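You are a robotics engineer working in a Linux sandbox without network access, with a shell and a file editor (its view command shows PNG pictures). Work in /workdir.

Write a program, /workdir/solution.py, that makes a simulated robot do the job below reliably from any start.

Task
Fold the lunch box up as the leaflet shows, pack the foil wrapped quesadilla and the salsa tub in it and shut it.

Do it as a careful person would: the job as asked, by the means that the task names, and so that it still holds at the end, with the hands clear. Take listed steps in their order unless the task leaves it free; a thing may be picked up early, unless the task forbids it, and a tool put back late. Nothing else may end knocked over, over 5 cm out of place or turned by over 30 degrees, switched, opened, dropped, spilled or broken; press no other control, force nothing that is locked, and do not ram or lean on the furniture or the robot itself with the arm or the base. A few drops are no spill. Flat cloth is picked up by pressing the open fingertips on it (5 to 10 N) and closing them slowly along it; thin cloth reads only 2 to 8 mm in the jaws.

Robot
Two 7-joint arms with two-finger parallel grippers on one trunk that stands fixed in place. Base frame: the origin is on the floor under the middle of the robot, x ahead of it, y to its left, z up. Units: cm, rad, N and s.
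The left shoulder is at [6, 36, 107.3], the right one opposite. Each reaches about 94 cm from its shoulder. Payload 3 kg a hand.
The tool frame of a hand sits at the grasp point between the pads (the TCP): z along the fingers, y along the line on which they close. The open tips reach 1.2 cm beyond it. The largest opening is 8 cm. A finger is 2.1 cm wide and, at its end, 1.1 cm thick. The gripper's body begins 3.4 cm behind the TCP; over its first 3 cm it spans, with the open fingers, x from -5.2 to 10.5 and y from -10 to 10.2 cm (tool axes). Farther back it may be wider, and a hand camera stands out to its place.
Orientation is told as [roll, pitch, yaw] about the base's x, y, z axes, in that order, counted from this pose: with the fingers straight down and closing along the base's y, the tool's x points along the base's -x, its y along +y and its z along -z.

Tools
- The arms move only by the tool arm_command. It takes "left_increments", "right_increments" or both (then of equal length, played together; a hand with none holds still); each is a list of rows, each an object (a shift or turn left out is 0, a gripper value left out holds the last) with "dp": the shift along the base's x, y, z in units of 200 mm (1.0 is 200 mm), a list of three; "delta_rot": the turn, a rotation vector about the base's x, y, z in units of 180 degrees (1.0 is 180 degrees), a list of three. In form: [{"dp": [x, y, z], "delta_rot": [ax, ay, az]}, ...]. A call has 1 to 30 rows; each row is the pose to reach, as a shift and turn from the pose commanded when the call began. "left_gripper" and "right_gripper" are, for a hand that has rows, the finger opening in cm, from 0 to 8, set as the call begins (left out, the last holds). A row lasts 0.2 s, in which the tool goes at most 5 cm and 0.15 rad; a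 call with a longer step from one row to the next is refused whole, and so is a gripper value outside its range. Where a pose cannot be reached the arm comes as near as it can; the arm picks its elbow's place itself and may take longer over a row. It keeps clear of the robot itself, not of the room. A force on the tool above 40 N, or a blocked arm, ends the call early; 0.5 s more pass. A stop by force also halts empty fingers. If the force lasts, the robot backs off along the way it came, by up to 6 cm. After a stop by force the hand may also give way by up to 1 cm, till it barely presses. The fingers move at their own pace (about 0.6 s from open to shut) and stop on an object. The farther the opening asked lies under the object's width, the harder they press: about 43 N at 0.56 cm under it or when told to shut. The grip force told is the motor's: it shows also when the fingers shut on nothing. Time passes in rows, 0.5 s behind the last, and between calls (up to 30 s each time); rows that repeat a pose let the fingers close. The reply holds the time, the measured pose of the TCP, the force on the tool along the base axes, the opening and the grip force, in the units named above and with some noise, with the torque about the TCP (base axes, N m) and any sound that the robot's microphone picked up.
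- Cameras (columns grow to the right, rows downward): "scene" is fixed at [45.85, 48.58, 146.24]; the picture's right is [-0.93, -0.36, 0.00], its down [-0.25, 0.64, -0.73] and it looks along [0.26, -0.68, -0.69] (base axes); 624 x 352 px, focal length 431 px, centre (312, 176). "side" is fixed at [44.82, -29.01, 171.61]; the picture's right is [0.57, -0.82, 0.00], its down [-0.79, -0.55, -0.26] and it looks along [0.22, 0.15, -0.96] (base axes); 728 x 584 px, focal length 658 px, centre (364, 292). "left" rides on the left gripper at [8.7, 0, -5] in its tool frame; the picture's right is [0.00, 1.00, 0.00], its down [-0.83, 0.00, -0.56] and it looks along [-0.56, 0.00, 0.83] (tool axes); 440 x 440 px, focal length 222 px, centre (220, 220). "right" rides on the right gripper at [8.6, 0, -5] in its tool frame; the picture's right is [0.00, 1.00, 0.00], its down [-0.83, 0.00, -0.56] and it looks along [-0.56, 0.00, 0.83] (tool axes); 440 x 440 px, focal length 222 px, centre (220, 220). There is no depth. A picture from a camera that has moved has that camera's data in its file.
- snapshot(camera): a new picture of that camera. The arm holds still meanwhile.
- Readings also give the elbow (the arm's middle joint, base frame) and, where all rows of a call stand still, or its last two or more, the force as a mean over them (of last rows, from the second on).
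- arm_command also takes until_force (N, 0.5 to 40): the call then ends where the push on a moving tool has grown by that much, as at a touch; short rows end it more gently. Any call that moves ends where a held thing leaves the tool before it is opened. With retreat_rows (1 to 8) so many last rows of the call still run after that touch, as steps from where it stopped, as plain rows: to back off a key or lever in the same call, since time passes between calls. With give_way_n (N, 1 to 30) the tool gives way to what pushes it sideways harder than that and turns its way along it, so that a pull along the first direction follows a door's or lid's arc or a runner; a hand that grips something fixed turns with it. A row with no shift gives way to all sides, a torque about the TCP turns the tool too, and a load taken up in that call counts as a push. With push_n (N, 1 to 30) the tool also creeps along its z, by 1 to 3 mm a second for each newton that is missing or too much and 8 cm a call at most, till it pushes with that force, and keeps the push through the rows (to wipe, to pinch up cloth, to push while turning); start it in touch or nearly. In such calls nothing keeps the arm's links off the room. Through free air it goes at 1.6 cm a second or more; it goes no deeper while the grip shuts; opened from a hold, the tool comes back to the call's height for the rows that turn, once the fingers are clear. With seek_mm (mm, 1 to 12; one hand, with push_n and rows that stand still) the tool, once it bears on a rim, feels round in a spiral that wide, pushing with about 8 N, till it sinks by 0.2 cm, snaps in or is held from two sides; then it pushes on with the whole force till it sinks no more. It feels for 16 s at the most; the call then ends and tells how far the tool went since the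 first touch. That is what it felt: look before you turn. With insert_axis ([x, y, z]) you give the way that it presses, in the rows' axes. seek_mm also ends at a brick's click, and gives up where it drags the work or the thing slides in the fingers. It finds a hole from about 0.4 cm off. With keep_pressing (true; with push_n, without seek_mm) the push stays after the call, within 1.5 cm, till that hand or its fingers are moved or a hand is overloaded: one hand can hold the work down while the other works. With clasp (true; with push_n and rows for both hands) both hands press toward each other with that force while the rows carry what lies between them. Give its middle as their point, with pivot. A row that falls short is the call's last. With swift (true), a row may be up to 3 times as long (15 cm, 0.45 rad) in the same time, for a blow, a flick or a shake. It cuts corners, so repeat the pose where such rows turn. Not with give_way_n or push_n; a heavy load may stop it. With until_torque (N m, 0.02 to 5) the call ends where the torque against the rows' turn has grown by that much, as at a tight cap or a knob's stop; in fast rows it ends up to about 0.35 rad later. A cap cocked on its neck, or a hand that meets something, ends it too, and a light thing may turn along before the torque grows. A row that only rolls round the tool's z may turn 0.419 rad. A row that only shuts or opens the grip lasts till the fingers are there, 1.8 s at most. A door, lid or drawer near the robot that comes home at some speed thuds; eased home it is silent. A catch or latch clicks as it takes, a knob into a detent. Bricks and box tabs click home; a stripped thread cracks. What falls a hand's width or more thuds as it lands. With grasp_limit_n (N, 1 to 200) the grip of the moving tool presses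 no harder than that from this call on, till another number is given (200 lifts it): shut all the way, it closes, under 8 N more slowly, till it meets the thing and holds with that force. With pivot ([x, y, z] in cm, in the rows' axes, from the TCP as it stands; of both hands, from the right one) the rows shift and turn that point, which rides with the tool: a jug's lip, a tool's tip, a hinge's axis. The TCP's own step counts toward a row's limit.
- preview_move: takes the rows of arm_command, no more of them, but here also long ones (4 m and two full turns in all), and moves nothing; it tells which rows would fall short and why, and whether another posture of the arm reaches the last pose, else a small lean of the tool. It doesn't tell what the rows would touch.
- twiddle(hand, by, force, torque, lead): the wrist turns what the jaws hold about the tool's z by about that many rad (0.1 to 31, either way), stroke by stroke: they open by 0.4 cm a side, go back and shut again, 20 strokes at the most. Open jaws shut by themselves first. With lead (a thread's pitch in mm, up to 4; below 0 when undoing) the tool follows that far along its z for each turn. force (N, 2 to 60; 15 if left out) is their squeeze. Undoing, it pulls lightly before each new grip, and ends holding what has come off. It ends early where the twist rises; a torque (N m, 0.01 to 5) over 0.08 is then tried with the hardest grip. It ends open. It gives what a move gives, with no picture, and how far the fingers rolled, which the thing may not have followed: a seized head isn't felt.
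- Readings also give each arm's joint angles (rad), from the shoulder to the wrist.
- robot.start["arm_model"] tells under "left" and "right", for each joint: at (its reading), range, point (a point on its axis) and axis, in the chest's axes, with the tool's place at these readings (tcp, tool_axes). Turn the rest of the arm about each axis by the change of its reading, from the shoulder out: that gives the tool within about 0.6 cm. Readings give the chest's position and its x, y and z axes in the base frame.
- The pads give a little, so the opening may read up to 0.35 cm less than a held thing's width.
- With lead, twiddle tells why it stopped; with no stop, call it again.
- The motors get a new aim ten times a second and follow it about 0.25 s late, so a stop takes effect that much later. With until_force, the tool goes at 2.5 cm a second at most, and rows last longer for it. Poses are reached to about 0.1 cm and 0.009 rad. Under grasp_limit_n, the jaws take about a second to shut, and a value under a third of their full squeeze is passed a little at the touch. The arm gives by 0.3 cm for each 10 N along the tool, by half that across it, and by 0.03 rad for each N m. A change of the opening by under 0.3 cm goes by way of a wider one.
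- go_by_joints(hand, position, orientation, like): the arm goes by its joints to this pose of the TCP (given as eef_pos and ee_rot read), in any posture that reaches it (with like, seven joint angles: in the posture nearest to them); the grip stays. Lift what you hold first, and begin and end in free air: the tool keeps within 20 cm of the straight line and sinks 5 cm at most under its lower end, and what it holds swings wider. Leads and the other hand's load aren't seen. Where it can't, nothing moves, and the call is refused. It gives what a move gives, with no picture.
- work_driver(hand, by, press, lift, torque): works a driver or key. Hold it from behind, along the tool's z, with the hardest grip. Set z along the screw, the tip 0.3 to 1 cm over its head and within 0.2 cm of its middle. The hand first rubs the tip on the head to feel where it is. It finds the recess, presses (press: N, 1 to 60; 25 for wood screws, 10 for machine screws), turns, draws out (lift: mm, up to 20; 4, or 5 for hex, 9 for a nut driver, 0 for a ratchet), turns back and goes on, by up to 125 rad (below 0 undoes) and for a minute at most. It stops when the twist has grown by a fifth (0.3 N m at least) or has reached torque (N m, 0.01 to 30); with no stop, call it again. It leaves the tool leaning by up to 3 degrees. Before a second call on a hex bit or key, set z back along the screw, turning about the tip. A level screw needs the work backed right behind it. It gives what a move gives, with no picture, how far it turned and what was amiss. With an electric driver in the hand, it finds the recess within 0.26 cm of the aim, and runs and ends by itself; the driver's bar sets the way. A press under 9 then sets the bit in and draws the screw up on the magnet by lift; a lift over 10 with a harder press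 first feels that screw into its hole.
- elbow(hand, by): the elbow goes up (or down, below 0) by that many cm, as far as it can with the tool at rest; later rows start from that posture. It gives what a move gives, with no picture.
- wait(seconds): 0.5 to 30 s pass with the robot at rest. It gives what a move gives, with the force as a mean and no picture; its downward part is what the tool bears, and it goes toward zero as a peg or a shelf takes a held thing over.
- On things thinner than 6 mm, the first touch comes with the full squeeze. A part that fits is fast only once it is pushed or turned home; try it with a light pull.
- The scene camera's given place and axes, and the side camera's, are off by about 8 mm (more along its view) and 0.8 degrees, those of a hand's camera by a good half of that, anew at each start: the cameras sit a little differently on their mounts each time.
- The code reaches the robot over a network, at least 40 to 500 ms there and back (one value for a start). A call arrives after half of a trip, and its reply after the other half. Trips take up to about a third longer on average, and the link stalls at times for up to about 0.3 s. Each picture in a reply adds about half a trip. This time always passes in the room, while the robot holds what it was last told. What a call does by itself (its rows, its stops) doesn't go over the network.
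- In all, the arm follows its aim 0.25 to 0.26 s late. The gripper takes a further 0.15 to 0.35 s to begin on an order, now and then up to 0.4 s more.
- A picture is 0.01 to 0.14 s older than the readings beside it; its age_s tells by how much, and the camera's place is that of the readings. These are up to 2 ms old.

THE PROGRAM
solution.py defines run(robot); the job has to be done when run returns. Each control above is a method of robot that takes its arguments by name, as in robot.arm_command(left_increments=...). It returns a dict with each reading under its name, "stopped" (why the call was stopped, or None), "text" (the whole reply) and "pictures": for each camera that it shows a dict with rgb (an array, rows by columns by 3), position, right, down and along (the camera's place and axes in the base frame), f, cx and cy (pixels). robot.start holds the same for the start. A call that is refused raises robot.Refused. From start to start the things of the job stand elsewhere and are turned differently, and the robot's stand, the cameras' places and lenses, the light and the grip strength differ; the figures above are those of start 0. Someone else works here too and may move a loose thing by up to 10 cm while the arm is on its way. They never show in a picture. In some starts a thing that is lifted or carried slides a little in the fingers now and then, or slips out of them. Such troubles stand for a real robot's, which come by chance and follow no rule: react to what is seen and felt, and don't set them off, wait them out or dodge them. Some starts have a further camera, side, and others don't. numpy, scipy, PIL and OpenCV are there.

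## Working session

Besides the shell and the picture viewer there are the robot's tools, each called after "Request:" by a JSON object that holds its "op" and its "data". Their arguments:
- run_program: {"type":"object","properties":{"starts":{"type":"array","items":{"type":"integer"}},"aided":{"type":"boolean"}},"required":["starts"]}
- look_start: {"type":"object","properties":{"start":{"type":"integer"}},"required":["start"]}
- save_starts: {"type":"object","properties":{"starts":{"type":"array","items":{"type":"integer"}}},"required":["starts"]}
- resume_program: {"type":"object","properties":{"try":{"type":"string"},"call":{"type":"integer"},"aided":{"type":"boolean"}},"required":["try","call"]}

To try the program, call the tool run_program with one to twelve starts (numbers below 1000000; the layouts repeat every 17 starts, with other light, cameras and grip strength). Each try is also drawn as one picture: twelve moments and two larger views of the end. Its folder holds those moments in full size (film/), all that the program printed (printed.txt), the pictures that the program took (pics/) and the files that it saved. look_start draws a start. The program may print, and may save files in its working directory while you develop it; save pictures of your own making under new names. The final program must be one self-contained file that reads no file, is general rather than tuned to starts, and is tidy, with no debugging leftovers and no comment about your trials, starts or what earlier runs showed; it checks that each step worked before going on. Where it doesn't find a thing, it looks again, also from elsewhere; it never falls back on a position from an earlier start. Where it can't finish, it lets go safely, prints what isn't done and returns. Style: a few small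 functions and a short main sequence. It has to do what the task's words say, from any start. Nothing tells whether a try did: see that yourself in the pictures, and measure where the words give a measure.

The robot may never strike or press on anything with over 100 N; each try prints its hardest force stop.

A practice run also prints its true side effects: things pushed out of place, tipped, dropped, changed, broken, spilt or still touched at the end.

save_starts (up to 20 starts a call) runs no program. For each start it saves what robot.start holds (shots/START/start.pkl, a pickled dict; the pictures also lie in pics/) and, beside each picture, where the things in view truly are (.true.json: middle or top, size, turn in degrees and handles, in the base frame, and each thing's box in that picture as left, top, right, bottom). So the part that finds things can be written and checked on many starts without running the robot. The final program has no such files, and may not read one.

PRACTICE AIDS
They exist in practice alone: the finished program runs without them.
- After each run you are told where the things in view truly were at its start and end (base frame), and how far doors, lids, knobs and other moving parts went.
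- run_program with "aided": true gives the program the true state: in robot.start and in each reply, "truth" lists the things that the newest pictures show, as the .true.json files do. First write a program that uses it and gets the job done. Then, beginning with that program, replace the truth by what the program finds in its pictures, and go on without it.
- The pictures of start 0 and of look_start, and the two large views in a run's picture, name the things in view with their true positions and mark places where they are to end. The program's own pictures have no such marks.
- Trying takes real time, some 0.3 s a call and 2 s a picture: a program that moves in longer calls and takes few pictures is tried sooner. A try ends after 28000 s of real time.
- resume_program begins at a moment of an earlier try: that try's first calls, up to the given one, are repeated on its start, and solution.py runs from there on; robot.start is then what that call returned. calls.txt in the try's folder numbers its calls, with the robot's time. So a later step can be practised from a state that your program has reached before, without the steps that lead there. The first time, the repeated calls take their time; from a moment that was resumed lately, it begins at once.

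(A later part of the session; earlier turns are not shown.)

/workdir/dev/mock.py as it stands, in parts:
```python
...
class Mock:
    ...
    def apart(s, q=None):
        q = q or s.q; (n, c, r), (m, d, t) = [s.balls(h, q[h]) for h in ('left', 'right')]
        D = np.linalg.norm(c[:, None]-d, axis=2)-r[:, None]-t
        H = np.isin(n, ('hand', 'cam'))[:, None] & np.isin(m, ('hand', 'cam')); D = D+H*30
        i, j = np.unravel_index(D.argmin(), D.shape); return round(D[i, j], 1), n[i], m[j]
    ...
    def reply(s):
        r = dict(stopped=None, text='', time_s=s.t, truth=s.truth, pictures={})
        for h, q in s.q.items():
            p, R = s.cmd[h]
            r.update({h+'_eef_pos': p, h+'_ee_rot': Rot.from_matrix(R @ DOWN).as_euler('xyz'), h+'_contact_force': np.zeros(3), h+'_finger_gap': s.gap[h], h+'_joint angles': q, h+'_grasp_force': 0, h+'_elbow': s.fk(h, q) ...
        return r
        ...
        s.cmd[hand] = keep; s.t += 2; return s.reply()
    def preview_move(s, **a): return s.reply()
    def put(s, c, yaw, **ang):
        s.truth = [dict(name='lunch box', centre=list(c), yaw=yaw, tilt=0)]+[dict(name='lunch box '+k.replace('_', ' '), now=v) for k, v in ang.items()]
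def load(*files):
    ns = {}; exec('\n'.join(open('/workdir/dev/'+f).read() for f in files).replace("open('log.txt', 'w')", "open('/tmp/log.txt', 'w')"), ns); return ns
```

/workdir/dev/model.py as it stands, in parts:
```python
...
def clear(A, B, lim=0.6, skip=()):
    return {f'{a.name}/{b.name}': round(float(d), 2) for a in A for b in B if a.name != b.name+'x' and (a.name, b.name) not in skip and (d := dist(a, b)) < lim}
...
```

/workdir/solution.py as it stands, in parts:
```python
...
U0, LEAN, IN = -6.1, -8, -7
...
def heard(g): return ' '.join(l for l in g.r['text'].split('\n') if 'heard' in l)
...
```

View /tmp/a.png

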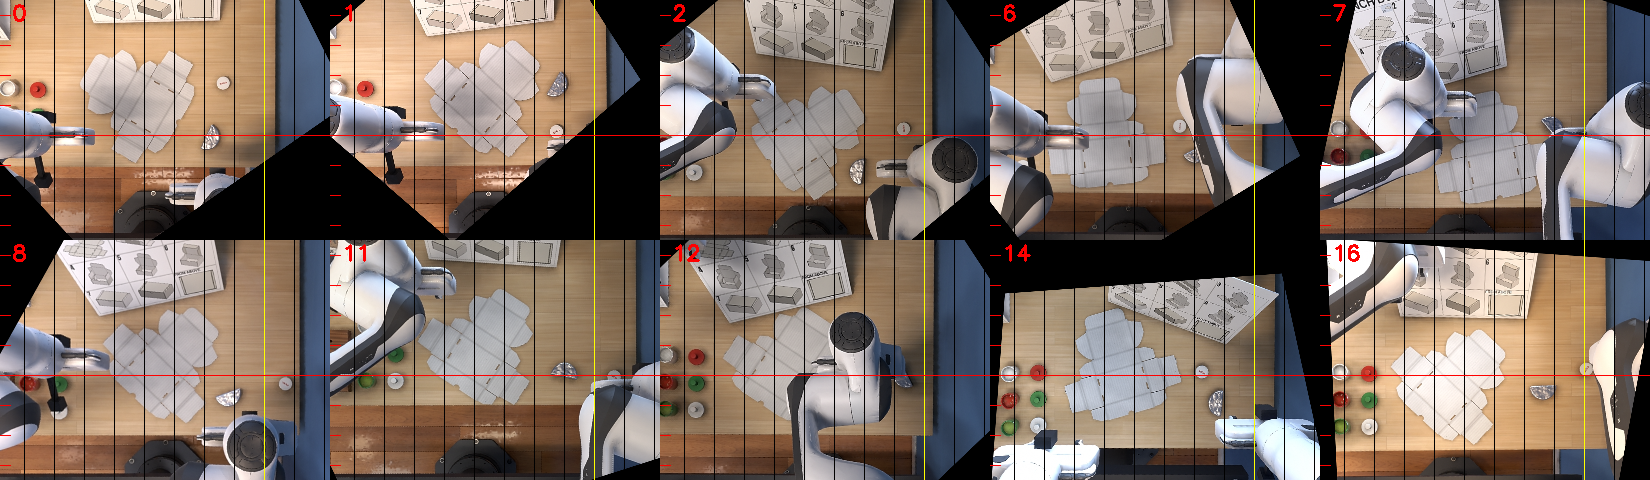

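```bash
mkdir -p /workdir/src; cd /workdir; cat > src/a_core.py <<'E'
"""Folds the flat lunch box up, packs the quesadilla and the salsa tub in it and shuts it.

Lengths are in cm, angles in degrees. Places on the box are given as (u, v, w): from the middle of its floor
toward the working arm's own side, toward the lid, and up. So one routine serves either arm.
"""
import re

import cv2
import numpy as np
from scipy.optimize import least_squares
from scipy.spatial.transform import Rotation

X, Y, Z = np.eye(3)
DOWN = np.diag([-1., 1., -1.])


class Failed(Exception):
    """A step did not do what it should."""


def check(ok, problem):
    if not ok:
        raise Failed(problem)


# ---------------------------------------------------------------- geometry

def sind(a):
    return np.sin(np.radians(a))


def cosd(a):
    return np.cos(np.radians(a))


def wrap(a):
    return (a + 180) % 360 - 180


def rot(axis, a):
    return Rotation.from_rotvec(np.radians(a) * axis).as_matrix()


def turn_between(start, end):
    return Rotation.from_matrix(end @ start.T).as_rotvec()


def hand(camera, lean=0., roll=0.):
    """Fingers down with the camera at this azimuth; lean tilts the wrist away from the camera, roll across it."""
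    return rot(Z, camera + 180) @ rot(Y, lean) @ rot(X, roll) @ DOWN


def keyed(a, table):
    """The table's other columns, interpolated at a in its first."""
    first, *others = np.transpose(table)
    return [np.interp(a, first, column) for column in others]


class Frame:
    """A place and a turn on the table; with side -1 it is mirrored, for the left arm."""

    def __init__(self, origin, yaw, side=1):
        self.origin, self.yaw, self.side = np.array(origin, float), yaw, side
        self.axes = rot(Z, yaw) @ np.diag([side, 1, 1])

    def of(self, arm):
        return Frame(self.origin, self.yaw, arm.side)

    def point(self, local):
        return self.origin + np.asarray(local, float) @ self.axes.T

    def local(self, point):
        return (point - self.origin) @ self.axes

    def pose(self, local, turn, tool_point=(0, 0, 1.2)):
        """The tool pose that puts a point of the tool, by default the middle of its tips, at this place."""
        turn = self.axes @ turn
        return self.point(local) - turn @ tool_point, turn @ np.diag([1, self.side, 1])

    def offset(self, pose, by):
        return pose[0] + self.axes @ by, pose[1]


# ---------------------------------------------------------------- arms

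def rows_through(start, paths, step, turn):
    """Cuts the arms' paths into rows of poses that are at most step and turn apart."""
    rows = [start]
    for goals in zip(*paths):
        legs = [(p, R, q - p, turn_between(R, S)) for (p, R), (q, S) in zip(rows[-1], goals)]
        count = max(max(1, np.linalg.norm(d) / step, np.linalg.norm(r) / turn) for _, _, d, r in legs)
        for f in np.linspace(0, 1, int(np.ceil(count)) + 1)[1:]:
            rows.append([(p + f * d, Rotation.from_rotvec(f * r).as_matrix() @ R) for p, R, d, r in legs])
    return rows[1:]


class Rig:
    """The robot, its last reply and the clicks that it has heard."""

    def __init__(self, robot):
        self.robot, self.reply, self.clicks = robot, robot.start, 0
        self.left, self.right = self.arms = Arm(self, 'left', -1), Arm(self, 'right', 1)
        self.left.other, self.right.other = self.right, self.left

    def call(self, control, **arguments):
        try:
            self.reply = getattr(self.robot, control)(**arguments)
        except self.robot.Refused as refusal:
            raise Failed(f'the robot refused: {refusal}')
        self.clicks += ' '.join(re.findall('heard.*', self.reply['text'])).count('click')
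        if self.reply['stopped']:
            for arm in self.arms:
                arm.aim = arm.pose
        return self.reply['stopped']

    def play(self, paths, step=4.5, turn=.14, **options):
        """Moves arms together along lists of poses. A thing leaving the fingers only interrupts the move."""
        rows = rows_through([arm.aim for arm in paths], paths.values(), step, turn)
        while rows:
            part = rows[:30]
            for arm, poses in zip(paths, zip(*part)):
                p, R = arm.aim
                options[arm.name + '_increments'] = [
                    dict(dp=((q - p) / 20).tolist(), delta_rot=(turn_between(R, S) / np.pi).tolist()) for q, S in poses]
                arm.aim = poses[-1]
            stopped = self.call('arm_command', **options)
            check(not stopped or 'left the tool' in stopped, stopped)
            rows = rows[int(re.search(r'\d+', stopped)[0]) if stopped else 30:]
            if stopped:
                rows = rows_through([arm.aim for arm in paths], zip(*rows), step, turn)
        for arm in paths:
            miss = np.linalg.norm(arm.pose[0] - arm.aim[0])
            short = miss > 2 and 'push_n' not in options
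            if short or 'push_n' in options or (miss > .4 and np.linalg.norm(arm.force) < 3):
                arm.aim = arm.pose
            check(not short, f'the {arm.name} arm fell short')


class Arm:
    def __init__(self, rig, name, side):
        self.rig, self.name, self.side = rig, name, side
        self.aim = self.pose

    def reading(self, name):
        return np.array(self.rig.reply[f'{self.name}_{name}'], float)

    @property
    def pose(self):
        return self.reading('eef_pos'), Rotation.from_euler('xyz', self.reading('ee_rot')).as_matrix() @ DOWN

    @property
    def force(self):
        return self.reading('contact_force')

    @property
    def gap(self):
        return float(self.reading('finger_gap'))

    def move(self, *path, grip=None, **options):
        if grip is not None:
            options[self.name + '_gripper'] = grip
        self.rig.play({self: path}, **options)

    def stay(self, rows=2, **options):
        self.move(*[self.aim] * rows, **options)

    def shift(self, by, **options):
        self.move((self.aim[0] + by, self.aim[1]), **options)

    def reach(self, *path, **options):
        """Moves, then takes out the error that is left."""
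        self.move(*path, **options)
        if np.linalg.norm(self.pose[0] - path[-1][0]) > .07:
            self.aim = self.pose
            self.move(path[-1])

    def chain(self, angles):
        """The tool's place and axes, and the places of the joints, at these joint angles."""
        start = self.rig.robot.start
        model, place, turn, joints = start['arm_model'][self.name], np.array(start['chest position']), np.eye(3), []
        for axis, point, a in zip(np.array(model['axis']), model['point'], angles - model['at']):
            joints.append(place + turn @ point)
            turn = turn @ rot(axis, np.degrees(a))
            place = joints[-1] - turn @ point
        return place + turn @ model['tcp'], turn @ np.transpose(model['tool_axes']), joints

    def posture(self, pose, elbow_out, bend):
        """Joint angles for a pose, with the elbow that far outside the upright plane through shoulder and tool."""
        (p, R), k = pose, -self.side
        low, high = np.transpose(self.rig.robot.start['arm_model'][self.name]['range'])
        shoulder = self.chain(low)[2][1]
        bearing = np.arctan2(p[1] - shoulder[1], p[0] - shoulder[0])
        roll = (k * (np.arctan2(R[1, 0], R[0, 0]) - bearing) + np.pi - 2.35) % (2 * np.pi) - 3.93
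        usual = np.array([-k * bearing, .3, 0, 2.2, 0, bend, roll])
        outward = k * np.array([-np.sin(bearing), np.cos(bearing), 0])

        def misfit(angles):
            place, axes, joints = self.chain(angles)
            elbow = (joints[3] - shoulder) @ outward - elbow_out
            return np.r_[place - p, 20 * turn_between(R, axes), .2 * elbow, .05 * (angles - usual)]
        first = np.clip(usual, low + .1, high - .1)
        return least_squares(misfit, first, bounds=(low + .05, high - .05), xtol=1e-4, ftol=1e-4).x

    def fly(self, pose, above=0., grip=None, elbow_out=0., bend=.6):
        """Goes by the joints to that far above the pose, in a posture fit for the work, and down to it."""
        over = pose[0] + above * Z
        if self.aim[0][2] < over[2] - .5:
            self.shift((over[2] - self.aim[0][2]) * Z)
        if grip is not None and abs(self.gap - grip) > .3:
            self.stay(grip=grip)
        stopped = self.rig.call('go_by_joints', hand=self.name, position=over.tolist(),
                                orientation=Rotation.from_matrix(pose[1] @ DOWN).as_euler('xyz').tolist(),
                                like=self.posture((over, pose[1]), elbow_out, bend).tolist())
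        self.aim = self.pose
        check(not stopped, stopped)
        if above:
            self.move(pose)

    def press(self, newtons):
        """From 5 mm above the card, presses on it with this force and none sideways."""
        self.shift(-(.5 + newtons / 50) * Z, step=.2)
        for _ in range(3):
            error = self.force - newtons * Z
            if np.abs(error).max() < 2.2:
                break
            self.move(*[(self.aim[0] + np.clip(error / [50, 50, 32], -.4, .4), self.aim[1])] * 3)

    def let_go(self, back=6., gap=2.5):
        self.stay(grip=gap, grasp_limit_n=200)
        self.shift(-back * self.aim[1][:, 2])
E
cat > src/probe.py <<'E'


# ---------------------------------------------------------------- DEV PROBE
import pickle, sys
np.set_printoptions(precision=2, suppress=True, linewidth=200)
LOG = open('log.txt', 'w'); TRUTH = {}; FRESH = set(); COUNT = [0]; LAST = {}
def say(*a): print(*a, file=LOG, flush=True)
def note(r):
    t = r.get('truth')
    if t:
        if isinstance(t, dict): t = t.get('things', t)
        TRUTH.update({x['name']: x for x in t}); FRESH.clear(); FRESH.update(x['name'] for x in t)
def abbr(n): return ''.join(w[0] for w in n[10:].split()).upper() if n != 'lunch box lid' else 'LID'
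def truebox(): t = TRUTH['lunch box']; return Frame([*t['centre'][:2], 74.], t['yaw'])
def angles():
    if 'lunch box' not in TRUTH: return ''
    b = TRUTH['lunch box']
    return ' '.join(f"{abbr(n)}={t['now']:.0f}{'' if n in FRESH else '?'}" for n, t in sorted(TRUTH.items()) if 'now' in t and abs(t['now']) > 1.5) + f" @{b['centre'][0]},{b['centre'][1]},{b['yaw']:.0f}" + (f" tilt{b['tilt']}" if b['tilt'] else '')
def caller():
    f = sys._getframe(2)
    while f.f_back and (f.f_code.co_qualname.startswith(('Rig.', 'Arm.', '_call', 'Eye.')) or f.f_code.co_name[0] == '<'): f = f.f_back
    return f'{f.f_code.co_name}:{f.f_lineno-f.f_code.co_firstlineno}'
_call0 = Rig.call
def _call(self, control, **a):
    if not COUNT[0]: note(self.robot.start)
    where = caller()
    try: stopped = _call0(self, control, **a)
    except Failed as e: say('   REFUSED', where, str(e)[:300]); raise
    COUNT[0] += 1; r = self.reply; note(r); o = f'[{COUNT[0]}] {where}'; f = lambda v, n=2: ' '.join(f'{x:.{n}f}' for x in v)
    for arm in self.arms:
        p, F = arm.pose[0], arm.force
        if arm.name in LAST and np.linalg.norm(p-LAST[arm.name][0]) < .05 and np.linalg.norm(F) < 2.5 and abs(arm.gap-LAST[arm.name][1]) < .2: continue
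        LAST[arm.name] = p, arm.gap
        if 'lunch box' in TRUTH: B = truebox().of(arm); p, F = B.local(p), F @ B.axes
        o += f' {arm.name[0]}[{f(p, 1)}] F[{f(F, 1)}] g{arm.gap:.2f}'
        q = arm.reading('joint angles')
        if abs(q[4]) > 2.4 or q[5] < -.45: o += f' q[{f(q, 1)}]'
    extra = [l for l in r['text'].split('\n') if ':' not in l[:22] and not l.startswith(('left_', 'right_', 'stops so far')) and 'joints allow' not in l and l]
    say(o, '|', angles(), *re.findall('heard.*', r['text']))
    if stopped: say('   STOP', stopped[:200])
    elif extra and control == 'arm_command': say('   NOTE', ' '.join(extra)[:300])
    if control == 'snapshot':
        keep = {k: v for k, v in r.items() if k not in ('text', 'truth', 'pictures')}
        pickle.dump(dict(where=where, picture=r['pictures'][a['camera']], camera=a['camera'], reply=keep, truth=dict(TRUTH), fresh=set(FRESH)), open(f'look{COUNT[0]:03d}.pkl', 'wb'))
    return stopped
Rig.call = _call
E
cat > src/x1.py <<'E'
def run(robot):
    rig = Rig(robot); L, R = rig.arms; W = Frame((50, -10, 74), -90)
    view = lambda arm, a: W.of(arm).pose((19, 0, 28), hand(a))
    for arm in rig.arms: arm.fly(view(arm, 270))
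    for a in (200, 270, 360, 450):
        rig.play({arm: [view(arm, a)] for arm in rig.arms})
        for arm in rig.arms: rig.call('snapshot', camera=arm.name)
    rig.play({arm: [view(arm, 360)] for arm in rig.arms})
    for newtons in (9, 6, 12):
        B = truebox(); c = B.point((0, 4, 0)); turn = np.clip(wrap(-90-B.yaw), -100, 100); goal = np.array([56, -8, 74.])
        if abs(turn) < 25: turn = 60
        P = lambda f, w: (c+(goal-c)*f+Z*(w+1.2), hand(125+turn*(f-.5)))
        try:
            L.fly(P(0, 4), 8, 8); L.move(P(0, .7), step=2); L.stay(6, push_n=newtons); w = L.aim[0][2]-75.2
            L.move(*[P(f, w) for f in np.linspace(0, 1, 8)[1:]], step=1, turn=.06)
        except Failed: pass
        say('asked', turn, goal-c, 'got', wrap(truebox().yaw-B.yaw), truebox().point((0, 4, 0))-c)
        L.shift(Z, step=.3); L.shift(Z*10)
E
cat > mk2.sh <<'E'
#!/bin/bash
cd /workdir; cat "$@" > solution.py; python3 -m py_compile solution.py
E
chmod +x mk2.sh; ./mk2.sh src/a_core.py src/probe.py src/x1.py
```

```text
(no output)
```

Request:
{"op": "run_program", "data": {"starts": [13,10,15,9], "aided": true}}

```text
start 13: the program crashed; ended at 8 s after 6 calls; force stops 0; side effects: none; picture: runs/083_start13/film.png
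truly, at the start (base frame, cm): lunch box middle [65.9, -20.0, 74.1], turned 32.0 degrees; foil wrapped quesadilla middle [51.9, -44.6, 74.8], turned -39.0 degrees; lunch box inside top [65.7, -19.6, 74.3], turned 32.0 degrees; salsa tub middle [60.6, -43.4, 75.0], turned -2.0 degrees; lunch box right lid wing middle [65.4, -2.0, 74.1], turned to 0.0 degrees (shut 90.0, open 0.0); lunch box right back ear middle [70.6, -8.0, 74.1], turned to 0.0 degrees (shut 90.0, open 0.0); lunch box lid middle [57.8, -6.9, 74.1], turned to -0.0 degrees (shut 90.0, open 0.0); lunch box tuck flap middle [53.9, -0.7, 74.1], turned to -0.0 degrees (shut 90.0, open 0.0); lunch box back wall middle [61.8, -13.3, 74.1], turned to -0.0 degrees (shut 90.0, open 0.0); lunch box right outer wall middle [75.2, -14.2, 74.1], turned to -0.0 degrees (shut 90.0, open 0.0); lunch box right wall top middle [77.6, -12.7, 74.1], turned to 0.0 degrees (shut 90.0, open 0.0); lunch box right inner wall middle [80.0, -11.2, 74.1], turned to 0.0 degrees (shut 90.0, open 0.0); red lid middle [65.6, 16.2, 75.2], turned 90.0 degrees; lunch box left lid wing middle [50.0, -11.5, 74.1], turned to 0.0 degrees (shut 90.0, open 0.0); green lid middle [56.8, 16.2, 75.2], turned 90.0 degrees; lunch box left back ear middle [53.2, -18.9, 74.1], turned to 0.0 degrees (shut 90.0, open 0.0)
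truly, at the end (base frame, cm): lunch box middle [65.9, -20.0, 74.1], turned 32.0 degrees; foil wrapped quesadilla middle [51.9, -44.6, 74.8], turned -39.0 degrees; lunch box inside top [65.7, -19.6, 74.3], turned 32.0 degrees; salsa tub middle [60.6, -43.4, 75.0], turned -2.0 degrees; lunch box left inner wall middle [51.8, -28.8, 74.1], turned to 0.0 degrees (shut 90.0, open 0.0); white lid middle [48.0, 16.2, 75.2], turned 90.0 degrees; lunch box left wall top middle [54.2, -27.3, 74.1], turned to 0.0 degrees (shut 90.0, open 0.0); lunch box left outer wall middle [56.7, -25.7, 74.1], turned to -0.0 degrees (shut 90.0, open 0.0); green lid middle [56.8, 16.2, 75.2], turned 90.0 degrees; lunch box tuck flap middle [53.9, -0.7, 74.1], turned to -0.0 degrees (shut 90.0, open 0.0); lunch box left back ear middle [53.2, -18.9, 74.1], turned to 0.0 degrees (shut 90.0, open 0.0); lunch box left front ear middle [61.3, -31.9, 74.1], turned to -0.0 degrees (shut 90.0, open 0.0); guacamole cup middle [48.0, 24.8, 75.7], turned 90.0 degrees; salsa cup middle [56.8, 24.8, 75.7], turned 90.0 degrees; red lid middle [65.6, 16.2, 75.2], turned 90.0 degrees; lunch box left lid wing middle [50.0, -11.5, 74.1], turned to 0.0 degrees (shut 90.0, open 0.0)
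truly, parts that move: lunch box right lid wing turns from 90 (shut) to 0 (open) degrees: 0 at the start, 0 to 0 on the way, 0 at the end; lunch box right back ear turns from 90 (shut) to 0 (open) degrees: 0 at the start, 0 to 0 on the way, 0 at the end; lunch box lid turns from 90 (shut) to 0 (open) degrees: -0 at the start, -0 to -0 on the way, -0 at the end; lunch box tuck flap turns from 90 (shut) to 0 (open) degrees: -0 at the start, -0 to -0 on the way, -0 at the end; lunch box back wall turns from 90 (shut) to 0 (open) degrees: -0 at the start, -0 to -0 on the way, -0 at the end; lunch box right outer wall turns from 90 (shut) to 0 (open) degrees: -0 at the start, -0 to -0 on the way, -0 at the end; lunch box right wall top turns from 90 (shut) to 0 (open) degrees: 0 at the start, 0 to 0 on the way, 0 at the end; lunch box right inner wall turns from 90 (shut) to 0 (open) degrees: 0 at the start, 0 to 0 on the way, 0 at the end
Traceback (most recent call last):
  File "solution.py", line 283, in run
    for arm in rig.arms: rig.call('snapshot', camera=arm.name)
                         ~~~~~~~~^^^^^^^^^^^^^^^^^^^^^^^^^^^^^
  File "solution.py", line 261, in _call
    p, F = arm.pose[0], arm.force
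           ^^^^^^^^
  File "solution.py", line 149, in pose
    return self.reading('eef_pos'), Rotation.from_euler('xyz', self.reading('ee_rot')).as_matrix() @ DOWN
           ~~~~~~~~~~~~^^^^^^^^^^^
  File "solution.py", line 145, in reading
    return np.array(self.rig.reply[f'{self.name}_{name}'], float)
                    ~~~~~~~~~~~~~~^^^^^^^^^^^^^^^^^^^^^^^
KeyError: 'left_eef_pos'

start 10: the program crashed; ended at 10 s after 5 calls; force stops 0; side effects: none; picture: runs/083_start10/film.png
truly, at the start (base frame, cm): lunch box middle [53.8, -22.2, 74.1], turned -13.0 degrees; foil wrapped quesadilla middle [48.8, -44.0, 74.8], turned -19.0 degrees; lunch box inside top [53.9, -21.9, 74.3], turned -13.0 degrees; salsa tub middle [38.9, -34.1, 75.0], turned 96.0 degrees; lunch box left lid wing middle [48.6, -5.0, 74.1], turned to 0.0 degrees (shut 90.0, open 0.0); lunch box left back ear middle [45.6, -12.4, 74.1], turned to 0.0 degrees (shut 90.0, open 0.0); lunch box lid middle [57.4, -7.2, 74.1], turned to -0.0 degrees (shut 90.0, open 0.0); lunch box back wall middle [55.6, -14.6, 74.1], turned to -0.0 degrees (shut 90.0, open 0.0); lunch box tuck flap middle [59.0, -0.1, 74.1], turned to -0.0 degrees (shut 90.0, open 0.0); lunch box left outer wall middle [43.2, -19.7, 74.1], turned to -0.0 degrees (shut 90.0, open 0.0); lunch box left wall top middle [40.4, -19.1, 74.1], turned to 0.0 degrees (shut 90.0, open 0.0); lunch box left inner wall middle [37.6, -18.4, 74.1], turned to 0.0 degrees (shut 90.0, open 0.0); lunch box right lid wing middle [66.2, -9.2, 74.1], turned to 0.0 degrees (shut 90.0, open 0.0); lunch box right back ear middle [65.6, -17.1, 74.1], turned to 0.0 degrees (shut 90.0, open 0.0); lunch box left front ear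 middle [42.1, -27.3, 74.1], turned to -0.0 degrees (shut 90.0, open 0.0); lunch box front wall middle [52.0, -29.8, 74.1], turned to 0.0 degrees (shut 90.0, open 0.0)
truly, at the end (base frame, cm): lunch box middle [53.8, -22.2, 74.1], turned -13.0 degrees; foil wrapped quesadilla middle [48.8, -44.0, 74.8], turned -19.0 degrees; lunch box inside top [53.9, -21.9, 74.3], turned -13.0 degrees; salsa tub middle [38.9, -34.1, 75.0], turned 96.0 degrees; lunch box front wall middle [52.0, -29.8, 74.1], turned to 0.0 degrees (shut 90.0, open 0.0); lunch box left front ear middle [42.1, -27.3, 74.1], turned to -0.0 degrees (shut 90.0, open 0.0); lunch box left outer wall middle [43.2, -19.7, 74.1], turned to -0.0 degrees (shut 90.0, open 0.0); lunch box right front ear middle [62.0, -32.1, 74.1], turned to -0.0 degrees (shut 90.0, open 0.0); lunch box tuck flap middle [59.0, -0.1, 74.1], turned to -0.0 degrees (shut 90.0, open 0.0); lunch box left wall top middle [40.4, -19.1, 74.1], turned to 0.0 degrees (shut 90.0, open 0.0); lunch box left lid wing middle [48.6, -5.0, 74.1], turned to 0.0 degrees (shut 90.0, open 0.0); lunch box right outer wall middle [64.4, -24.7, 74.1], turned to -0.0 degrees (shut 90.0, open 0.0); lunch box back wall middle [55.6, -14.6, 74.1], turned to -0.0 degrees (shut 90.0, open 0.0); green lid middle [51.8, 26.2, 75.2], turned 90.0 degrees; lunch box left inner wall middle [37.6, -18.4, 74.1], turned to 0.0 degrees (shut 90.0, open 0.0); lunch box left back ear middle [45.6, -12.4, 74.1], turned to 0.0 degrees (shut 90.0, open 0.0)
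truly, parts that move: lunch box left lid wing turns from 90 (shut) to 0 (open) degrees: 0 at the start, 0 to 0 on the way, 0 at the end; lunch box left back ear turns from 90 (shut) to 0 (open) degrees: 0 at the start, 0 to 0 on the way, 0 at the end; lunch box lid turns from 90 (shut) to 0 (open) degrees: -0 at the start, -0 to -0 on the way, -0 at the end; lunch box back wall turns from 90 (shut) to 0 (open) degrees: -0 at the start, -0 to -0 on the way, -0 at the end; lunch box tuck flap turns from 90 (shut) to 0 (open) degrees: -0 at the start, -0 to -0 on the way, -0 at the end; lunch box left outer wall turns from 90 (shut) to 0 (open) degrees: -0 at the start, -0 to -0 on the way, -0 at the end; lunch box left wall top turns from 90 (shut) to 0 (open) degrees: 0 at the start, 0 to 0 on the way, 0 at the end; lunch box left inner wall turns from 90 (shut) to 0 (open) degrees: 0 at the start, 0 to 0 on the way, 0 at the end
Traceback (most recent call last):
  File "solution.py", line 283, in run
    for arm in rig.arms: rig.call('snapshot', camera=arm.name)
                         ~~~~~~~~^^^^^^^^^^^^^^^^^^^^^^^^^^^^^
  File "solution.py", line 261, in _call
    p, F = arm.pose[0], arm.force
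           ^^^^^^^^
  File "solution.py", line 149, in pose
    return self.reading('eef_pos'), Rotation.from_euler('xyz', self.reading('ee_rot')).as_matrix() @ DOWN
           ~~~~~~~~~~~~^^^^^^^^^^^
  File "solution.py", line 145, in reading
    return np.array(self.rig.reply[f'{self.name}_{name}'], float)
                    ~~~~~~~~~~~~~~^^^^^^^^^^^^^^^^^^^^^^^
KeyError: 'left_eef_pos'

start 15: the program crashed; ended at 6 s after 4 calls; force stops 0; side effects: none; picture: runs/083_start15/film.png
truly, at the start (base frame, cm): lunch box middle [61.4, -16.3, 74.1], turned 15.0 degrees; foil wrapped quesadilla middle [46.3, -39.7, 74.8], turned 166.0 degrees; lunch box inside top [61.3, -15.9, 74.3], turned 15.0 degrees; salsa tub middle [57.3, -42.5, 75.0], turned 18.0 degrees; lunch box left lid wing middle [48.6, -3.6, 74.1], turned to 0.0 degrees (shut 90.0, open 0.0); lunch box left back ear middle [49.5, -11.6, 74.1], turned to 0.0 degrees (shut 90.0, open 0.0); lunch box lid middle [57.4, -1.4, 74.1], turned to -0.0 degrees (shut 90.0, open 0.0); lunch box back wall middle [59.4, -8.7, 74.1], turned to -0.0 degrees (shut 90.0, open 0.0); lunch box tuck flap middle [55.5, 5.7, 74.1], turned to -0.0 degrees (shut 90.0, open 0.0); lunch box left outer wall middle [50.9, -19.1, 74.1], turned to -0.0 degrees (shut 90.0, open 0.0); lunch box left wall top middle [48.1, -19.9, 74.1], turned to 0.0 degrees (shut 90.0, open 0.0); lunch box left inner wall middle [45.4, -20.6, 74.1], turned to 0.0 degrees (shut 90.0, open 0.0); lunch box right lid wing middle [66.1, 1.1, 74.1], turned to 0.0 degrees (shut 90.0, open 0.0); white lid middle [48.0, 16.2, 75.2], turned 90.0 degrees; lunch box right back ear middle [69.3, -6.2, 74.1], turned to 0.0 degrees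 (shut 90.0, open 0.0); lunch box left front ear middle [53.5, -26.4, 74.1], turned to -0.0 degrees (shut 90.0, open 0.0)
truly, at the end (base frame, cm): lunch box middle [61.4, -16.3, 74.1], turned 15.0 degrees; foil wrapped quesadilla middle [46.3, -39.7, 74.8], turned 166.0 degrees; lunch box inside top [61.3, -15.9, 74.3], turned 15.0 degrees; salsa tub middle [57.3, -42.5, 75.0], turned 18.0 degrees; lunch box left front ear middle [53.5, -26.4, 74.1], turned to -0.0 degrees (shut 90.0, open 0.0); white lid middle [48.0, 16.2, 75.2], turned 90.0 degrees; lunch box tuck flap middle [55.5, 5.7, 74.1], turned to -0.0 degrees (shut 90.0, open 0.0); green lid middle [56.8, 16.2, 75.2], turned 90.0 degrees; lunch box left wall top middle [48.1, -19.9, 74.1], turned to 0.0 degrees (shut 90.0, open 0.0); lunch box left inner wall middle [45.4, -20.6, 74.1], turned to 0.0 degrees (shut 90.0, open 0.0); lunch box left outer wall middle [50.9, -19.1, 74.1], turned to -0.0 degrees (shut 90.0, open 0.0); lunch box left lid wing middle [48.6, -3.6, 74.1], turned to 0.0 degrees (shut 90.0, open 0.0); lunch box lid middle [57.4, -1.4, 74.1], turned to -0.0 degrees (shut 90.0, open 0.0); guacamole cup middle [48.0, 24.8, 75.7], turned 90.0 degrees; lunch box front wall middle [63.4, -23.8, 74.1], turned to 0.0 degrees (shut 90.0, open 0.0); salsa cup middle [56.8, 24.8, 75.7], turned 90.0 degrees
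truly, parts that move: lunch box left lid wing turns from 90 (shut) to 0 (open) degrees: 0 at the start, 0 to 0 on the way, 0 at the end; lunch box left back ear turns from 90 (shut) to 0 (open) degrees: 0 at the start, 0 to 0 on the way, 0 at the end; lunch box lid turns from 90 (shut) to 0 (open) degrees: -0 at the start, -0 to -0 on the way, -0 at the end; lunch box back wall turns from 90 (shut) to 0 (open) degrees: -0 at the start, -0 to -0 on the way, -0 at the end; lunch box tuck flap turns from 90 (shut) to 0 (open) degrees: -0 at the start, -0 to -0 on the way, -0 at the end; lunch box left outer wall turns from 90 (shut) to 0 (open) degrees: -0 at the start, -0 to -0 on the way, -0 at the end; lunch box left wall top turns from 90 (shut) to 0 (open) degrees: 0 at the start, 0 to 0 on the way, 0 at the end; lunch box left inner wall turns from 90 (shut) to 0 (open) degrees: 0 at the start, 0 to 0 on the way, 0 at the end
Traceback (most recent call last):
  File "solution.py", line 283, in run
    for arm in rig.arms: rig.call('snapshot', camera=arm.name)
                         ~~~~~~~~^^^^^^^^^^^^^^^^^^^^^^^^^^^^^
  File "solution.py", line 261, in _call
    p, F = arm.pose[0], arm.force
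           ^^^^^^^^
  File "solution.py", line 149, in pose
    return self.reading('eef_pos'), Rotation.from_euler('xyz', self.reading('ee_rot')).as_matrix() @ DOWN
           ~~~~~~~~~~~~^^^^^^^^^^^
  File "solution.py", line 145, in reading
    return np.array(self.rig.reply[f'{self.name}_{name}'], float)
                    ~~~~~~~~~~~~~~^^^^^^^^^^^^^^^^^^^^^^^
KeyError: 'left_eef_pos'

start 9: the program crashed; ended at 8 s after 5 calls; force stops 0; side effects: none; picture: runs/083_start9/film.png
truly, at the start (base frame, cm): lunch box middle [46.2, -4.6, 74.1], turned 165.0 degrees; foil wrapped quesadilla middle [49.2, -40.2, 74.8], turned -174.0 degrees; lunch box inside top [46.1, -5.0, 74.3], turned 165.0 degrees; salsa tub middle [39.8, -37.4, 75.0], turned 174.0 degrees; lunch box tuck flap middle [40.2, -26.5, 74.1], turned to -0.0 degrees (shut 90.0, open 0.0); lunch box lid middle [42.1, -19.5, 74.1], turned to -0.0 degrees (shut 90.0, open 0.0); lunch box left lid wing middle [50.8, -22.0, 74.1], turned to 0.0 degrees (shut 90.0, open 0.0); lunch box left front ear middle [58.2, 0.0, 74.1], turned to -0.0 degrees (shut 90.0, open 0.0); lunch box leaflet middle [82.4, -6.4, 87.3], turned -85.0 degrees; lunch box right lid wing middle [33.4, -17.2, 74.1], turned to 0.0 degrees (shut 90.0, open 0.0); lunch box left wall top middle [59.5, -8.3, 74.1], turned to 0.0 degrees (shut 90.0, open 0.0); lunch box left outer wall middle [56.7, -7.5, 74.1], turned to -0.0 degrees (shut 90.0, open 0.0); lunch box left inner wall middle [62.2, -9.0, 74.1], turned to 0.0 degrees (shut 90.0, open 0.0); lunch box front wall middle [48.3, 2.9, 74.1], turned to 0.0 degrees (shut 90.0, open 0.0); lunch box back wall middle [44.1, -12.1, 74.1], turned to -0.0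 degrees (shut 90.0, open 0.0); lunch box left back ear middle [54.1, -14.7, 74.1], turned to 0.0 degrees (shut 90.0, open 0.0)
truly, at the end (base frame, cm): lunch box middle [46.2, -4.6, 74.1], turned 165.0 degrees; foil wrapped quesadilla middle [49.2, -40.2, 74.8], turned -174.0 degrees; lunch box inside top [46.1, -5.0, 74.3], turned 165.0 degrees; salsa tub middle [39.8, -37.4, 75.0], turned 174.0 degrees; lunch box front wall middle [48.3, 2.9, 74.1], turned to 0.0 degrees (shut 90.0, open 0.0); lunch box left lid wing middle [50.8, -22.0, 74.1], turned to 0.0 degrees (shut 90.0, open 0.0); lunch box tuck flap middle [40.2, -26.5, 74.1], turned to -0.0 degrees (shut 90.0, open 0.0); lunch box left front ear middle [58.2, 0.0, 74.1], turned to -0.0 degrees (shut 90.0, open 0.0); lunch box right front ear middle [38.4, 5.5, 74.1], turned to -0.0 degrees (shut 90.0, open 0.0); lunch box lid middle [42.1, -19.5, 74.1], turned to -0.0 degrees (shut 90.0, open 0.0); lunch box left back ear middle [54.1, -14.7, 74.1], turned to 0.0 degrees (shut 90.0, open 0.0); green lid middle [46.8, 26.2, 75.2], turned 90.0 degrees; red lid middle [55.6, 26.2, 75.2], turned 90.0 degrees; lunch box back wall middle [44.1, -12.1, 74.1], turned to -0.0 degrees (shut 90.0, open 0.0); lunch box left outer wall middle [56.7, -7.5, 74.1], turned to -0.0 degrees (shut 90.0, open 0.0); lunch box right outer wall middle [35.7, -1.7, 74.1], turned to -0.0 degrees (shut 90.0, open 0.0)
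truly, parts that move: lunch box tuck flap turns from 90 (shut) to 0 (open) degrees: -0 at the start, -0 to -0 on the way, -0 at the end; lunch box lid turns from 90 (shut) to 0 (open) degrees: -0 at the start, -0 to -0 on the way, -0 at the end; lunch box left lid wing turns from 90 (shut) to 0 (open) degrees: 0 at the start, 0 to 0 on the way, 0 at the end; lunch box left front ear turns from 90 (shut) to 0 (open) degrees: -0 at the start, -0 to -0 on the way, -0 at the end; lunch box right lid wing turns from 90 (shut) to 0 (open) degrees: 0 at the start, 0 to 0 on the way, 0 at the end; lunch box left wall top turns from 90 (shut) to 0 (open) degrees: 0 at the start, 0 to 0 on the way, 0 at the end; lunch box left outer wall turns from 90 (shut) to 0 (open) degrees: -0 at the start, -0 to -0 on the way, -0 at the end; lunch box left inner wall turns from 90 (shut) to 0 (open) degrees: 0 at the start, 0 to 0 on the way, 0 at the end
Traceback (most recent call last):
  File "solution.py", line 283, in run
    for arm in rig.arms: rig.call('snapshot', camera=arm.name)
                         ~~~~~~~~^^^^^^^^^^^^^^^^^^^^^^^^^^^^^
  File "solution.py", line 261, in _call
    p, F = arm.pose[0], arm.force
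           ^^^^^^^^
  File "solution.py", line 149, in pose
    return self.reading('eef_pos'), Rotation.from_euler('xyz', self.reading('ee_rot')).as_matrix() @ DOWN
           ~~~~~~~~~~~~^^^^^^^^^^^
  File "solution.py", line 145, in reading
    return np.array(self.rig.reply[f'{self.name}_{name}'], float)
                    ~~~~~~~~~~~~~~^^^^^^^^^^^^^^^^^^^^^^^
KeyError: 'left_eef_pos'
```

```bash
cd /workdir; for d in $(ls -d runs/* | tail -4); do echo $d; grep "asked\|STOP\|NOTE\|REFUSED" $d/log.txt; stat -c '%y %n' $d/log.txt $d/look0*.pkl | sed -n '1,2p'; done; cat $(ls -d runs/* | tail -1)/log.txt | cut -c1-150 | tail -32
```

```text
runs/083_start10
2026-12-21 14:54:23.399148166 +0000 runs/083_start10/log.txt
runs/083_start13
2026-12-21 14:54:22.259148126 +0000 runs/083_start13/log.txt
runs/083_start15
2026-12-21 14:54:21.067148085 +0000 runs/083_start15/log.txt
runs/083_start9
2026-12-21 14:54:22.607148138 +0000 runs/083_start9/log.txt
[1] run:3 l[0.2 -14.2 29.2] F[0.3 -0.1 -0.5] g8.00 r[-2.8 35.2 24.6] F[-0.5 0.1 -0.8] g8.00 |  @46.2,-4.6,165
[2] run:3 l[0.2 -14.1 29.2] F[-0.6 -0.0 -0.6] g8.00 r[-2.8 35.1 29.2] F[-0.9 -0.8 1.1] g8.00 |  @46.2,-4.6,165
[3] run:3 r[-10.0 22.7 29.2] F[0.3 -0.1 0.5] g8.00 |  @46.2,-4.6,165
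[4] run:5 r[-10.0 22.6 29.2] F[0.5 -0.4 -0.2] g8.00 |  @46.2,-4.6,165stat: cannot statx 'runs/083_start10/look0*.pkl': No such file or directory
stat: cannot statx 'runs/083_start13/look0*.pkl': No such file or directory
stat: cannot statx 'runs/083_start15/look0*.pkl': No such file or directory
stat: cannot statx 'runs/083_start9/look0*.pkl': No such file or directory
```

```bash
cd /workdir
python3 - <<'E'
s=open('src/a_core.py').read()
s=s.replace("self.reply = getattr(self.robot, control)(**arguments)","self.reply = {**self.reply, 'stopped': None, 'text': '', **getattr(self.robot, control)(**arguments)}")
open('src/a_core.py','w').write(s)
s=open('dev/mock.py').read()
s=s.replace("    def preview_move(","    def snapshot(s, camera): return dict(text='', stopped=None, truth=s.truth, pictures={camera: s.S['pictures'][camera]})\n    def preview_move(")
open('dev/mock.py','w').write(s)
E
cat > dev/m1.py <<'E'
import sys, os; sys.path.insert(0,'/workdir/dev')
from mock import *
os.makedirs('/tmp/mk',exist_ok=True); os.chdir('/tmp/mk')
exec(open('/workdir/solution.py').read())
m=Mock(13); m.put((66,-20,74),32); m.start['truth']=m.truth; run(m); print(m.worst)
E
./mk2.sh src/a_core.py src/probe.py src/x1.py; python3 dev/m1.py
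```

```text
{'arms': (np.float64(4.7), 'l7', 'hand'), 'elbow': np.float64(-61.7), 'lim': (np.float64(0.31), 'l', 7), 'err': 0, 'speed': np.float64(0.14)}
```

```bash
cd /workdir; sed -i 's/    rig.play({arm: \[view(arm, 360)\] for arm in rig.arms})/    rig.play({L: [view(L, 300)], R: [W.pose((28, -6, 30), hand(360))]})/' src/x1.py; ./mk2.sh src/a_core.py src/probe.py src/x1.py; python3 dev/m1.py
```

```text
{'arms': (np.float64(15.5), 'l7', 'hand'), 'elbow': np.float64(-61.7), 'lim': (np.float64(0.31), 'l', 7), 'err': 0, 'speed': np.float64(0.14)}
```

Request:
{"op": "run_program", "data": {"starts": [13,10], "aided": true}}

```text
start 13: the program ran to its end; ended at 75 s after 41 calls; force stops 0; side effects: none; picture: runs/084_start13/film.png
truly, at the start (base frame, cm): lunch box middle [65.9, -20.0, 74.1], turned 32.0 degrees; foil wrapped quesadilla middle [51.9, -44.6, 74.8], turned -39.0 degrees; lunch box inside top [65.7, -19.6, 74.3], turned 32.0 degrees; salsa tub middle [60.6, -43.4, 75.0], turned -2.0 degrees; lunch box right lid wing middle [65.4, -2.0, 74.1], turned to 0.0 degrees (shut 90.0, open 0.0); lunch box right back ear middle [70.6, -8.0, 74.1], turned to 0.0 degrees (shut 90.0, open 0.0); lunch box lid middle [57.8, -6.9, 74.1], turned to -0.0 degrees (shut 90.0, open 0.0); lunch box tuck flap middle [53.9, -0.7, 74.1], turned to -0.0 degrees (shut 90.0, open 0.0); lunch box back wall middle [61.8, -13.3, 74.1], turned to -0.0 degrees (shut 90.0, open 0.0); lunch box right outer wall middle [75.2, -14.2, 74.1], turned to -0.0 degrees (shut 90.0, open 0.0); lunch box right wall top middle [77.6, -12.7, 74.1], turned to 0.0 degrees (shut 90.0, open 0.0); lunch box right inner wall middle [80.0, -11.2, 74.1], turned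 to 0.0 degrees (shut 90.0, open 0.0); red lid middle [65.6, 16.2, 75.2], turned 90.0 degrees; lunch box left lid wing middle [50.0, -11.5, 74.1], turned to 0.0 degrees (shut 90.0, open 0.0); green lid middle [56.8, 16.2, 75.2], turned 90.0 degrees; lunch box left back ear middle [53.2, -18.9, 74.1], turned to 0.0 degrees (shut 90.0, open 0.0)
truly, at the end (base frame, cm): lunch box middle [54.9, -11.3, 74.1], turned -27.0 degrees; foil wrapped quesadilla middle [51.9, -44.6, 74.8], turned -39.0 degrees; lunch box inside top [55.0, -11.0, 74.3], turned -27.0 degrees; salsa tub middle [60.6, -43.4, 75.0], turned -2.0 degrees; lunch box back wall middle [58.4, -4.4, 74.1], turned to 0.0 degrees (shut 90.0, open 0.0); lunch box left back ear middle [49.3, 0.2, 74.2], turned to 0.2 degrees (shut 90.0, open 0.0); lunch box left outer wall middle [45.2, -6.3, 74.2], turned to 0.1 degrees (shut 90.0, open 0.0); lunch box front wall middle [51.3, -18.2, 74.2], turned to 0.1 degrees (shut 90.0, open 0.0); lunch box right back ear middle [67.5, -9.2, 74.2], turned to 0.1 degrees (shut 90.0, open 0.0); lunch box lid middle [61.9, 2.4, 74.2], turned to 0.0 degrees (shut 90.0, open 0.0); lunch box right outer wall middle [64.5, -16.3, 74.2], turned to 0.0 degrees (shut 90.0, open 0.0); lunch box left wall top middle [42.6, -5.0, 74.2], turned to -0.0 degrees (shut 90.0, open 0.0); lunch box left lid wing middle [54.0, 6.6, 74.2], turned to 0.1 degrees (shut 90.0, open 0.0); lunch box left front ear middle [42.2, -13.4, 74.2], turned to 0.0 degrees (shut 90.0, open 0.0); lunch box right wall top middle [67.1, -17.7, 74.2], turned to -0.0 degrees (shut 90.0, open 0.0); lunch box right lid wing middle [70.0, -1.7, 74.2], turned to 0.3 degrees (shut 90.0, open 0.0)
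truly, parts that move: lunch box right lid wing turns from 90 (shut) to 0 (open) degrees: 0 at the start, 0 to 0.3 on the way, 0.3 at the end; lunch box right back ear turns from 90 (shut) to 0 (open) degrees: 0 at the start, 0 to 0.1 on the way, 0.1 at the end; lunch box lid turns from 90 (shut) to 0 (open) degrees: -0 at the start, -0 to -0 on the way, 0 at the end; lunch box tuck flap turns from 90 (shut) to 0 (open) degrees: -0 at the start, -0 to -0 on the way, -0 at the end; lunch box back wall turns from 90 (shut) to 0 (open) degrees: -0 at the start, -0 to -0 on the way, 0 at the end; lunch box right outer wall turns from 90 (shut) to 0 (open) degrees: -0 at the start, -0 to 0.1 on the way, 0 at the end; lunch box right wall top turns from 90 (shut) to 0 (open) degrees: 0 at the start, 0 to 0 on the way, -0 at the end; lunch box right inner wall turns from 90 (shut) to 0 (open) degrees: 0 at the start, 0 to 0 on the way, 0 at the end

start 10: the program ran to its end; ended at 78 s after 39 calls; force stops 0; side effects: none; picture: runs/084_start10/film.png
truly, at the start (base frame, cm): lunch box middle [53.8, -22.2, 74.1], turned -13.0 degrees; foil wrapped quesadilla middle [48.8, -44.0, 74.8], turned -19.0 degrees; lunch box inside top [53.9, -21.9, 74.3], turned -13.0 degrees; salsa tub middle [38.9, -34.1, 75.0], turned 96.0 degrees; lunch box left lid wing middle [48.6, -5.0, 74.1], turned to 0.0 degrees (shut 90.0, open 0.0); lunch box left back ear middle [45.6, -12.4, 74.1], turned to 0.0 degrees (shut 90.0, open 0.0); lunch box lid middle [57.4, -7.2, 74.1], turned to -0.0 degrees (shut 90.0, open 0.0); lunch box back wall middle [55.6, -14.6, 74.1], turned to -0.0 degrees (shut 90.0, open 0.0); lunch box tuck flap middle [59.0, -0.1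, 74.1], turned to -0.0 degrees (shut 90.0, open 0.0); lunch box left outer wall middle [43.2, -19.7, 74.1], turned to -0.0 degrees (shut 90.0, open 0.0); lunch box left wall top middle [40.4, -19.1, 74.1], turned to 0.0 degrees (shut 90.0, open 0.0); lunch box left inner wall middle [37.6, -18.4, 74.1], turned to 0.0 degrees (shut 90.0, open 0.0); lunch box right lid wing middle [66.2, -9.2, 74.1], turned to 0.0 degrees (shut 90.0, open 0.0); lunch box right back ear middle [65.6, -17.1, 74.1], turned to 0.0 degrees (shut 90.0, open 0.0); lunch box left front ear middle [42.1, -27.3, 74.1], turned to -0.0 degrees (shut 90.0, open 0.0); lunch box front wall middle [52.0, -29.8, 74.1], turned to 0.0 degrees (shut 90.0, open 0.0)
truly, at the end (base frame, cm): lunch box middle [52.6, -11.3, 74.1], turned -51.0 degrees; foil wrapped quesadilla middle [48.8, -44.0, 74.8], turned -19.0 degrees; lunch box inside top [52.9, -11.0, 74.3], turned -51.0 degrees; salsa tub middle [38.9, -34.1, 75.0], turned 96.0 degrees; lunch box back wall middle [58.7, -6.4, 74.1], turned to 0.0 degrees (shut 90.0, open 0.0); lunch box left back ear middle [52.1, 1.5, 74.2], turned to 0.1 degrees (shut 90.0, open 0.0); lunch box lid middle [64.6, -1.6, 74.2], turned to 0.0 degrees (shut 90.0, open 0.0); lunch box right back ear middle [65.0, -14.5, 74.2], turned to 0.4 degrees (shut 90.0, open 0.0); lunch box left outer wall middle [45.8, -2.8, 74.2], turned to 0.0 degrees (shut 90.0, open 0.0); lunch box right outer wall middle [59.4, -19.7, 74.2], turned to 0.0 degrees (shut 90.0, open 0.0); lunch box front wall middle [46.5, -16.1, 74.2], turned to 0.2 degrees (shut 90.0, open 0.0); lunch box left lid wing middle [59.0, 5.5, 74.2], turned to 0.1 degrees (shut 90.0, open 0.0); lunch box left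 wall top middle [43.9, -0.5, 74.2], turned to -0.0 degrees (shut 90.0, open 0.0); lunch box right lid wing middle [70.4, -8.6, 74.2], turned to 0.2 degrees (shut 90.0, open 0.0); lunch box right wall top middle [61.2, -22.0, 74.2], turned to -0.0 degrees (shut 90.0, open 0.0); lunch box left front ear middle [40.2, -8.1, 74.2], turned to 0.0 degrees (shut 90.0, open 0.0)
truly, parts that move: lunch box left lid wing turns from 90 (shut) to 0 (open) degrees: 0 at the start, 0 to 0.1 on the way, 0.1 at the end; lunch box left back ear turns from 90 (shut) to 0 (open) degrees: 0 at the start, 0 to 0.1 on the way, 0.1 at the end; lunch box lid turns from 90 (shut) to 0 (open) degrees: -0 at the start, -0 to -0 on the way, 0 at the end; lunch box back wall turns from 90 (shut) to 0 (open) degrees: -0 at the start, -0 to -0 on the way, 0 at the end; lunch box tuck flap turns from 90 (shut) to 0 (open) degrees: -0 at the start, -0 to -0 on the way, -0 at the end; lunch box left outer wall turns from 90 (shut) to 0 (open) degrees: -0 at the start, -0 to -0 on the way, 0 at the end; lunch box left wall top turns from 90 (shut) to 0 (open) degrees: 0 at the start, 0 to 0 on the way, -0 at the end; lunch box left inner wall turns from 90 (shut) to 0 (open) degrees: 0 at the start, 0 to 0 on the way, -0 at the end
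```

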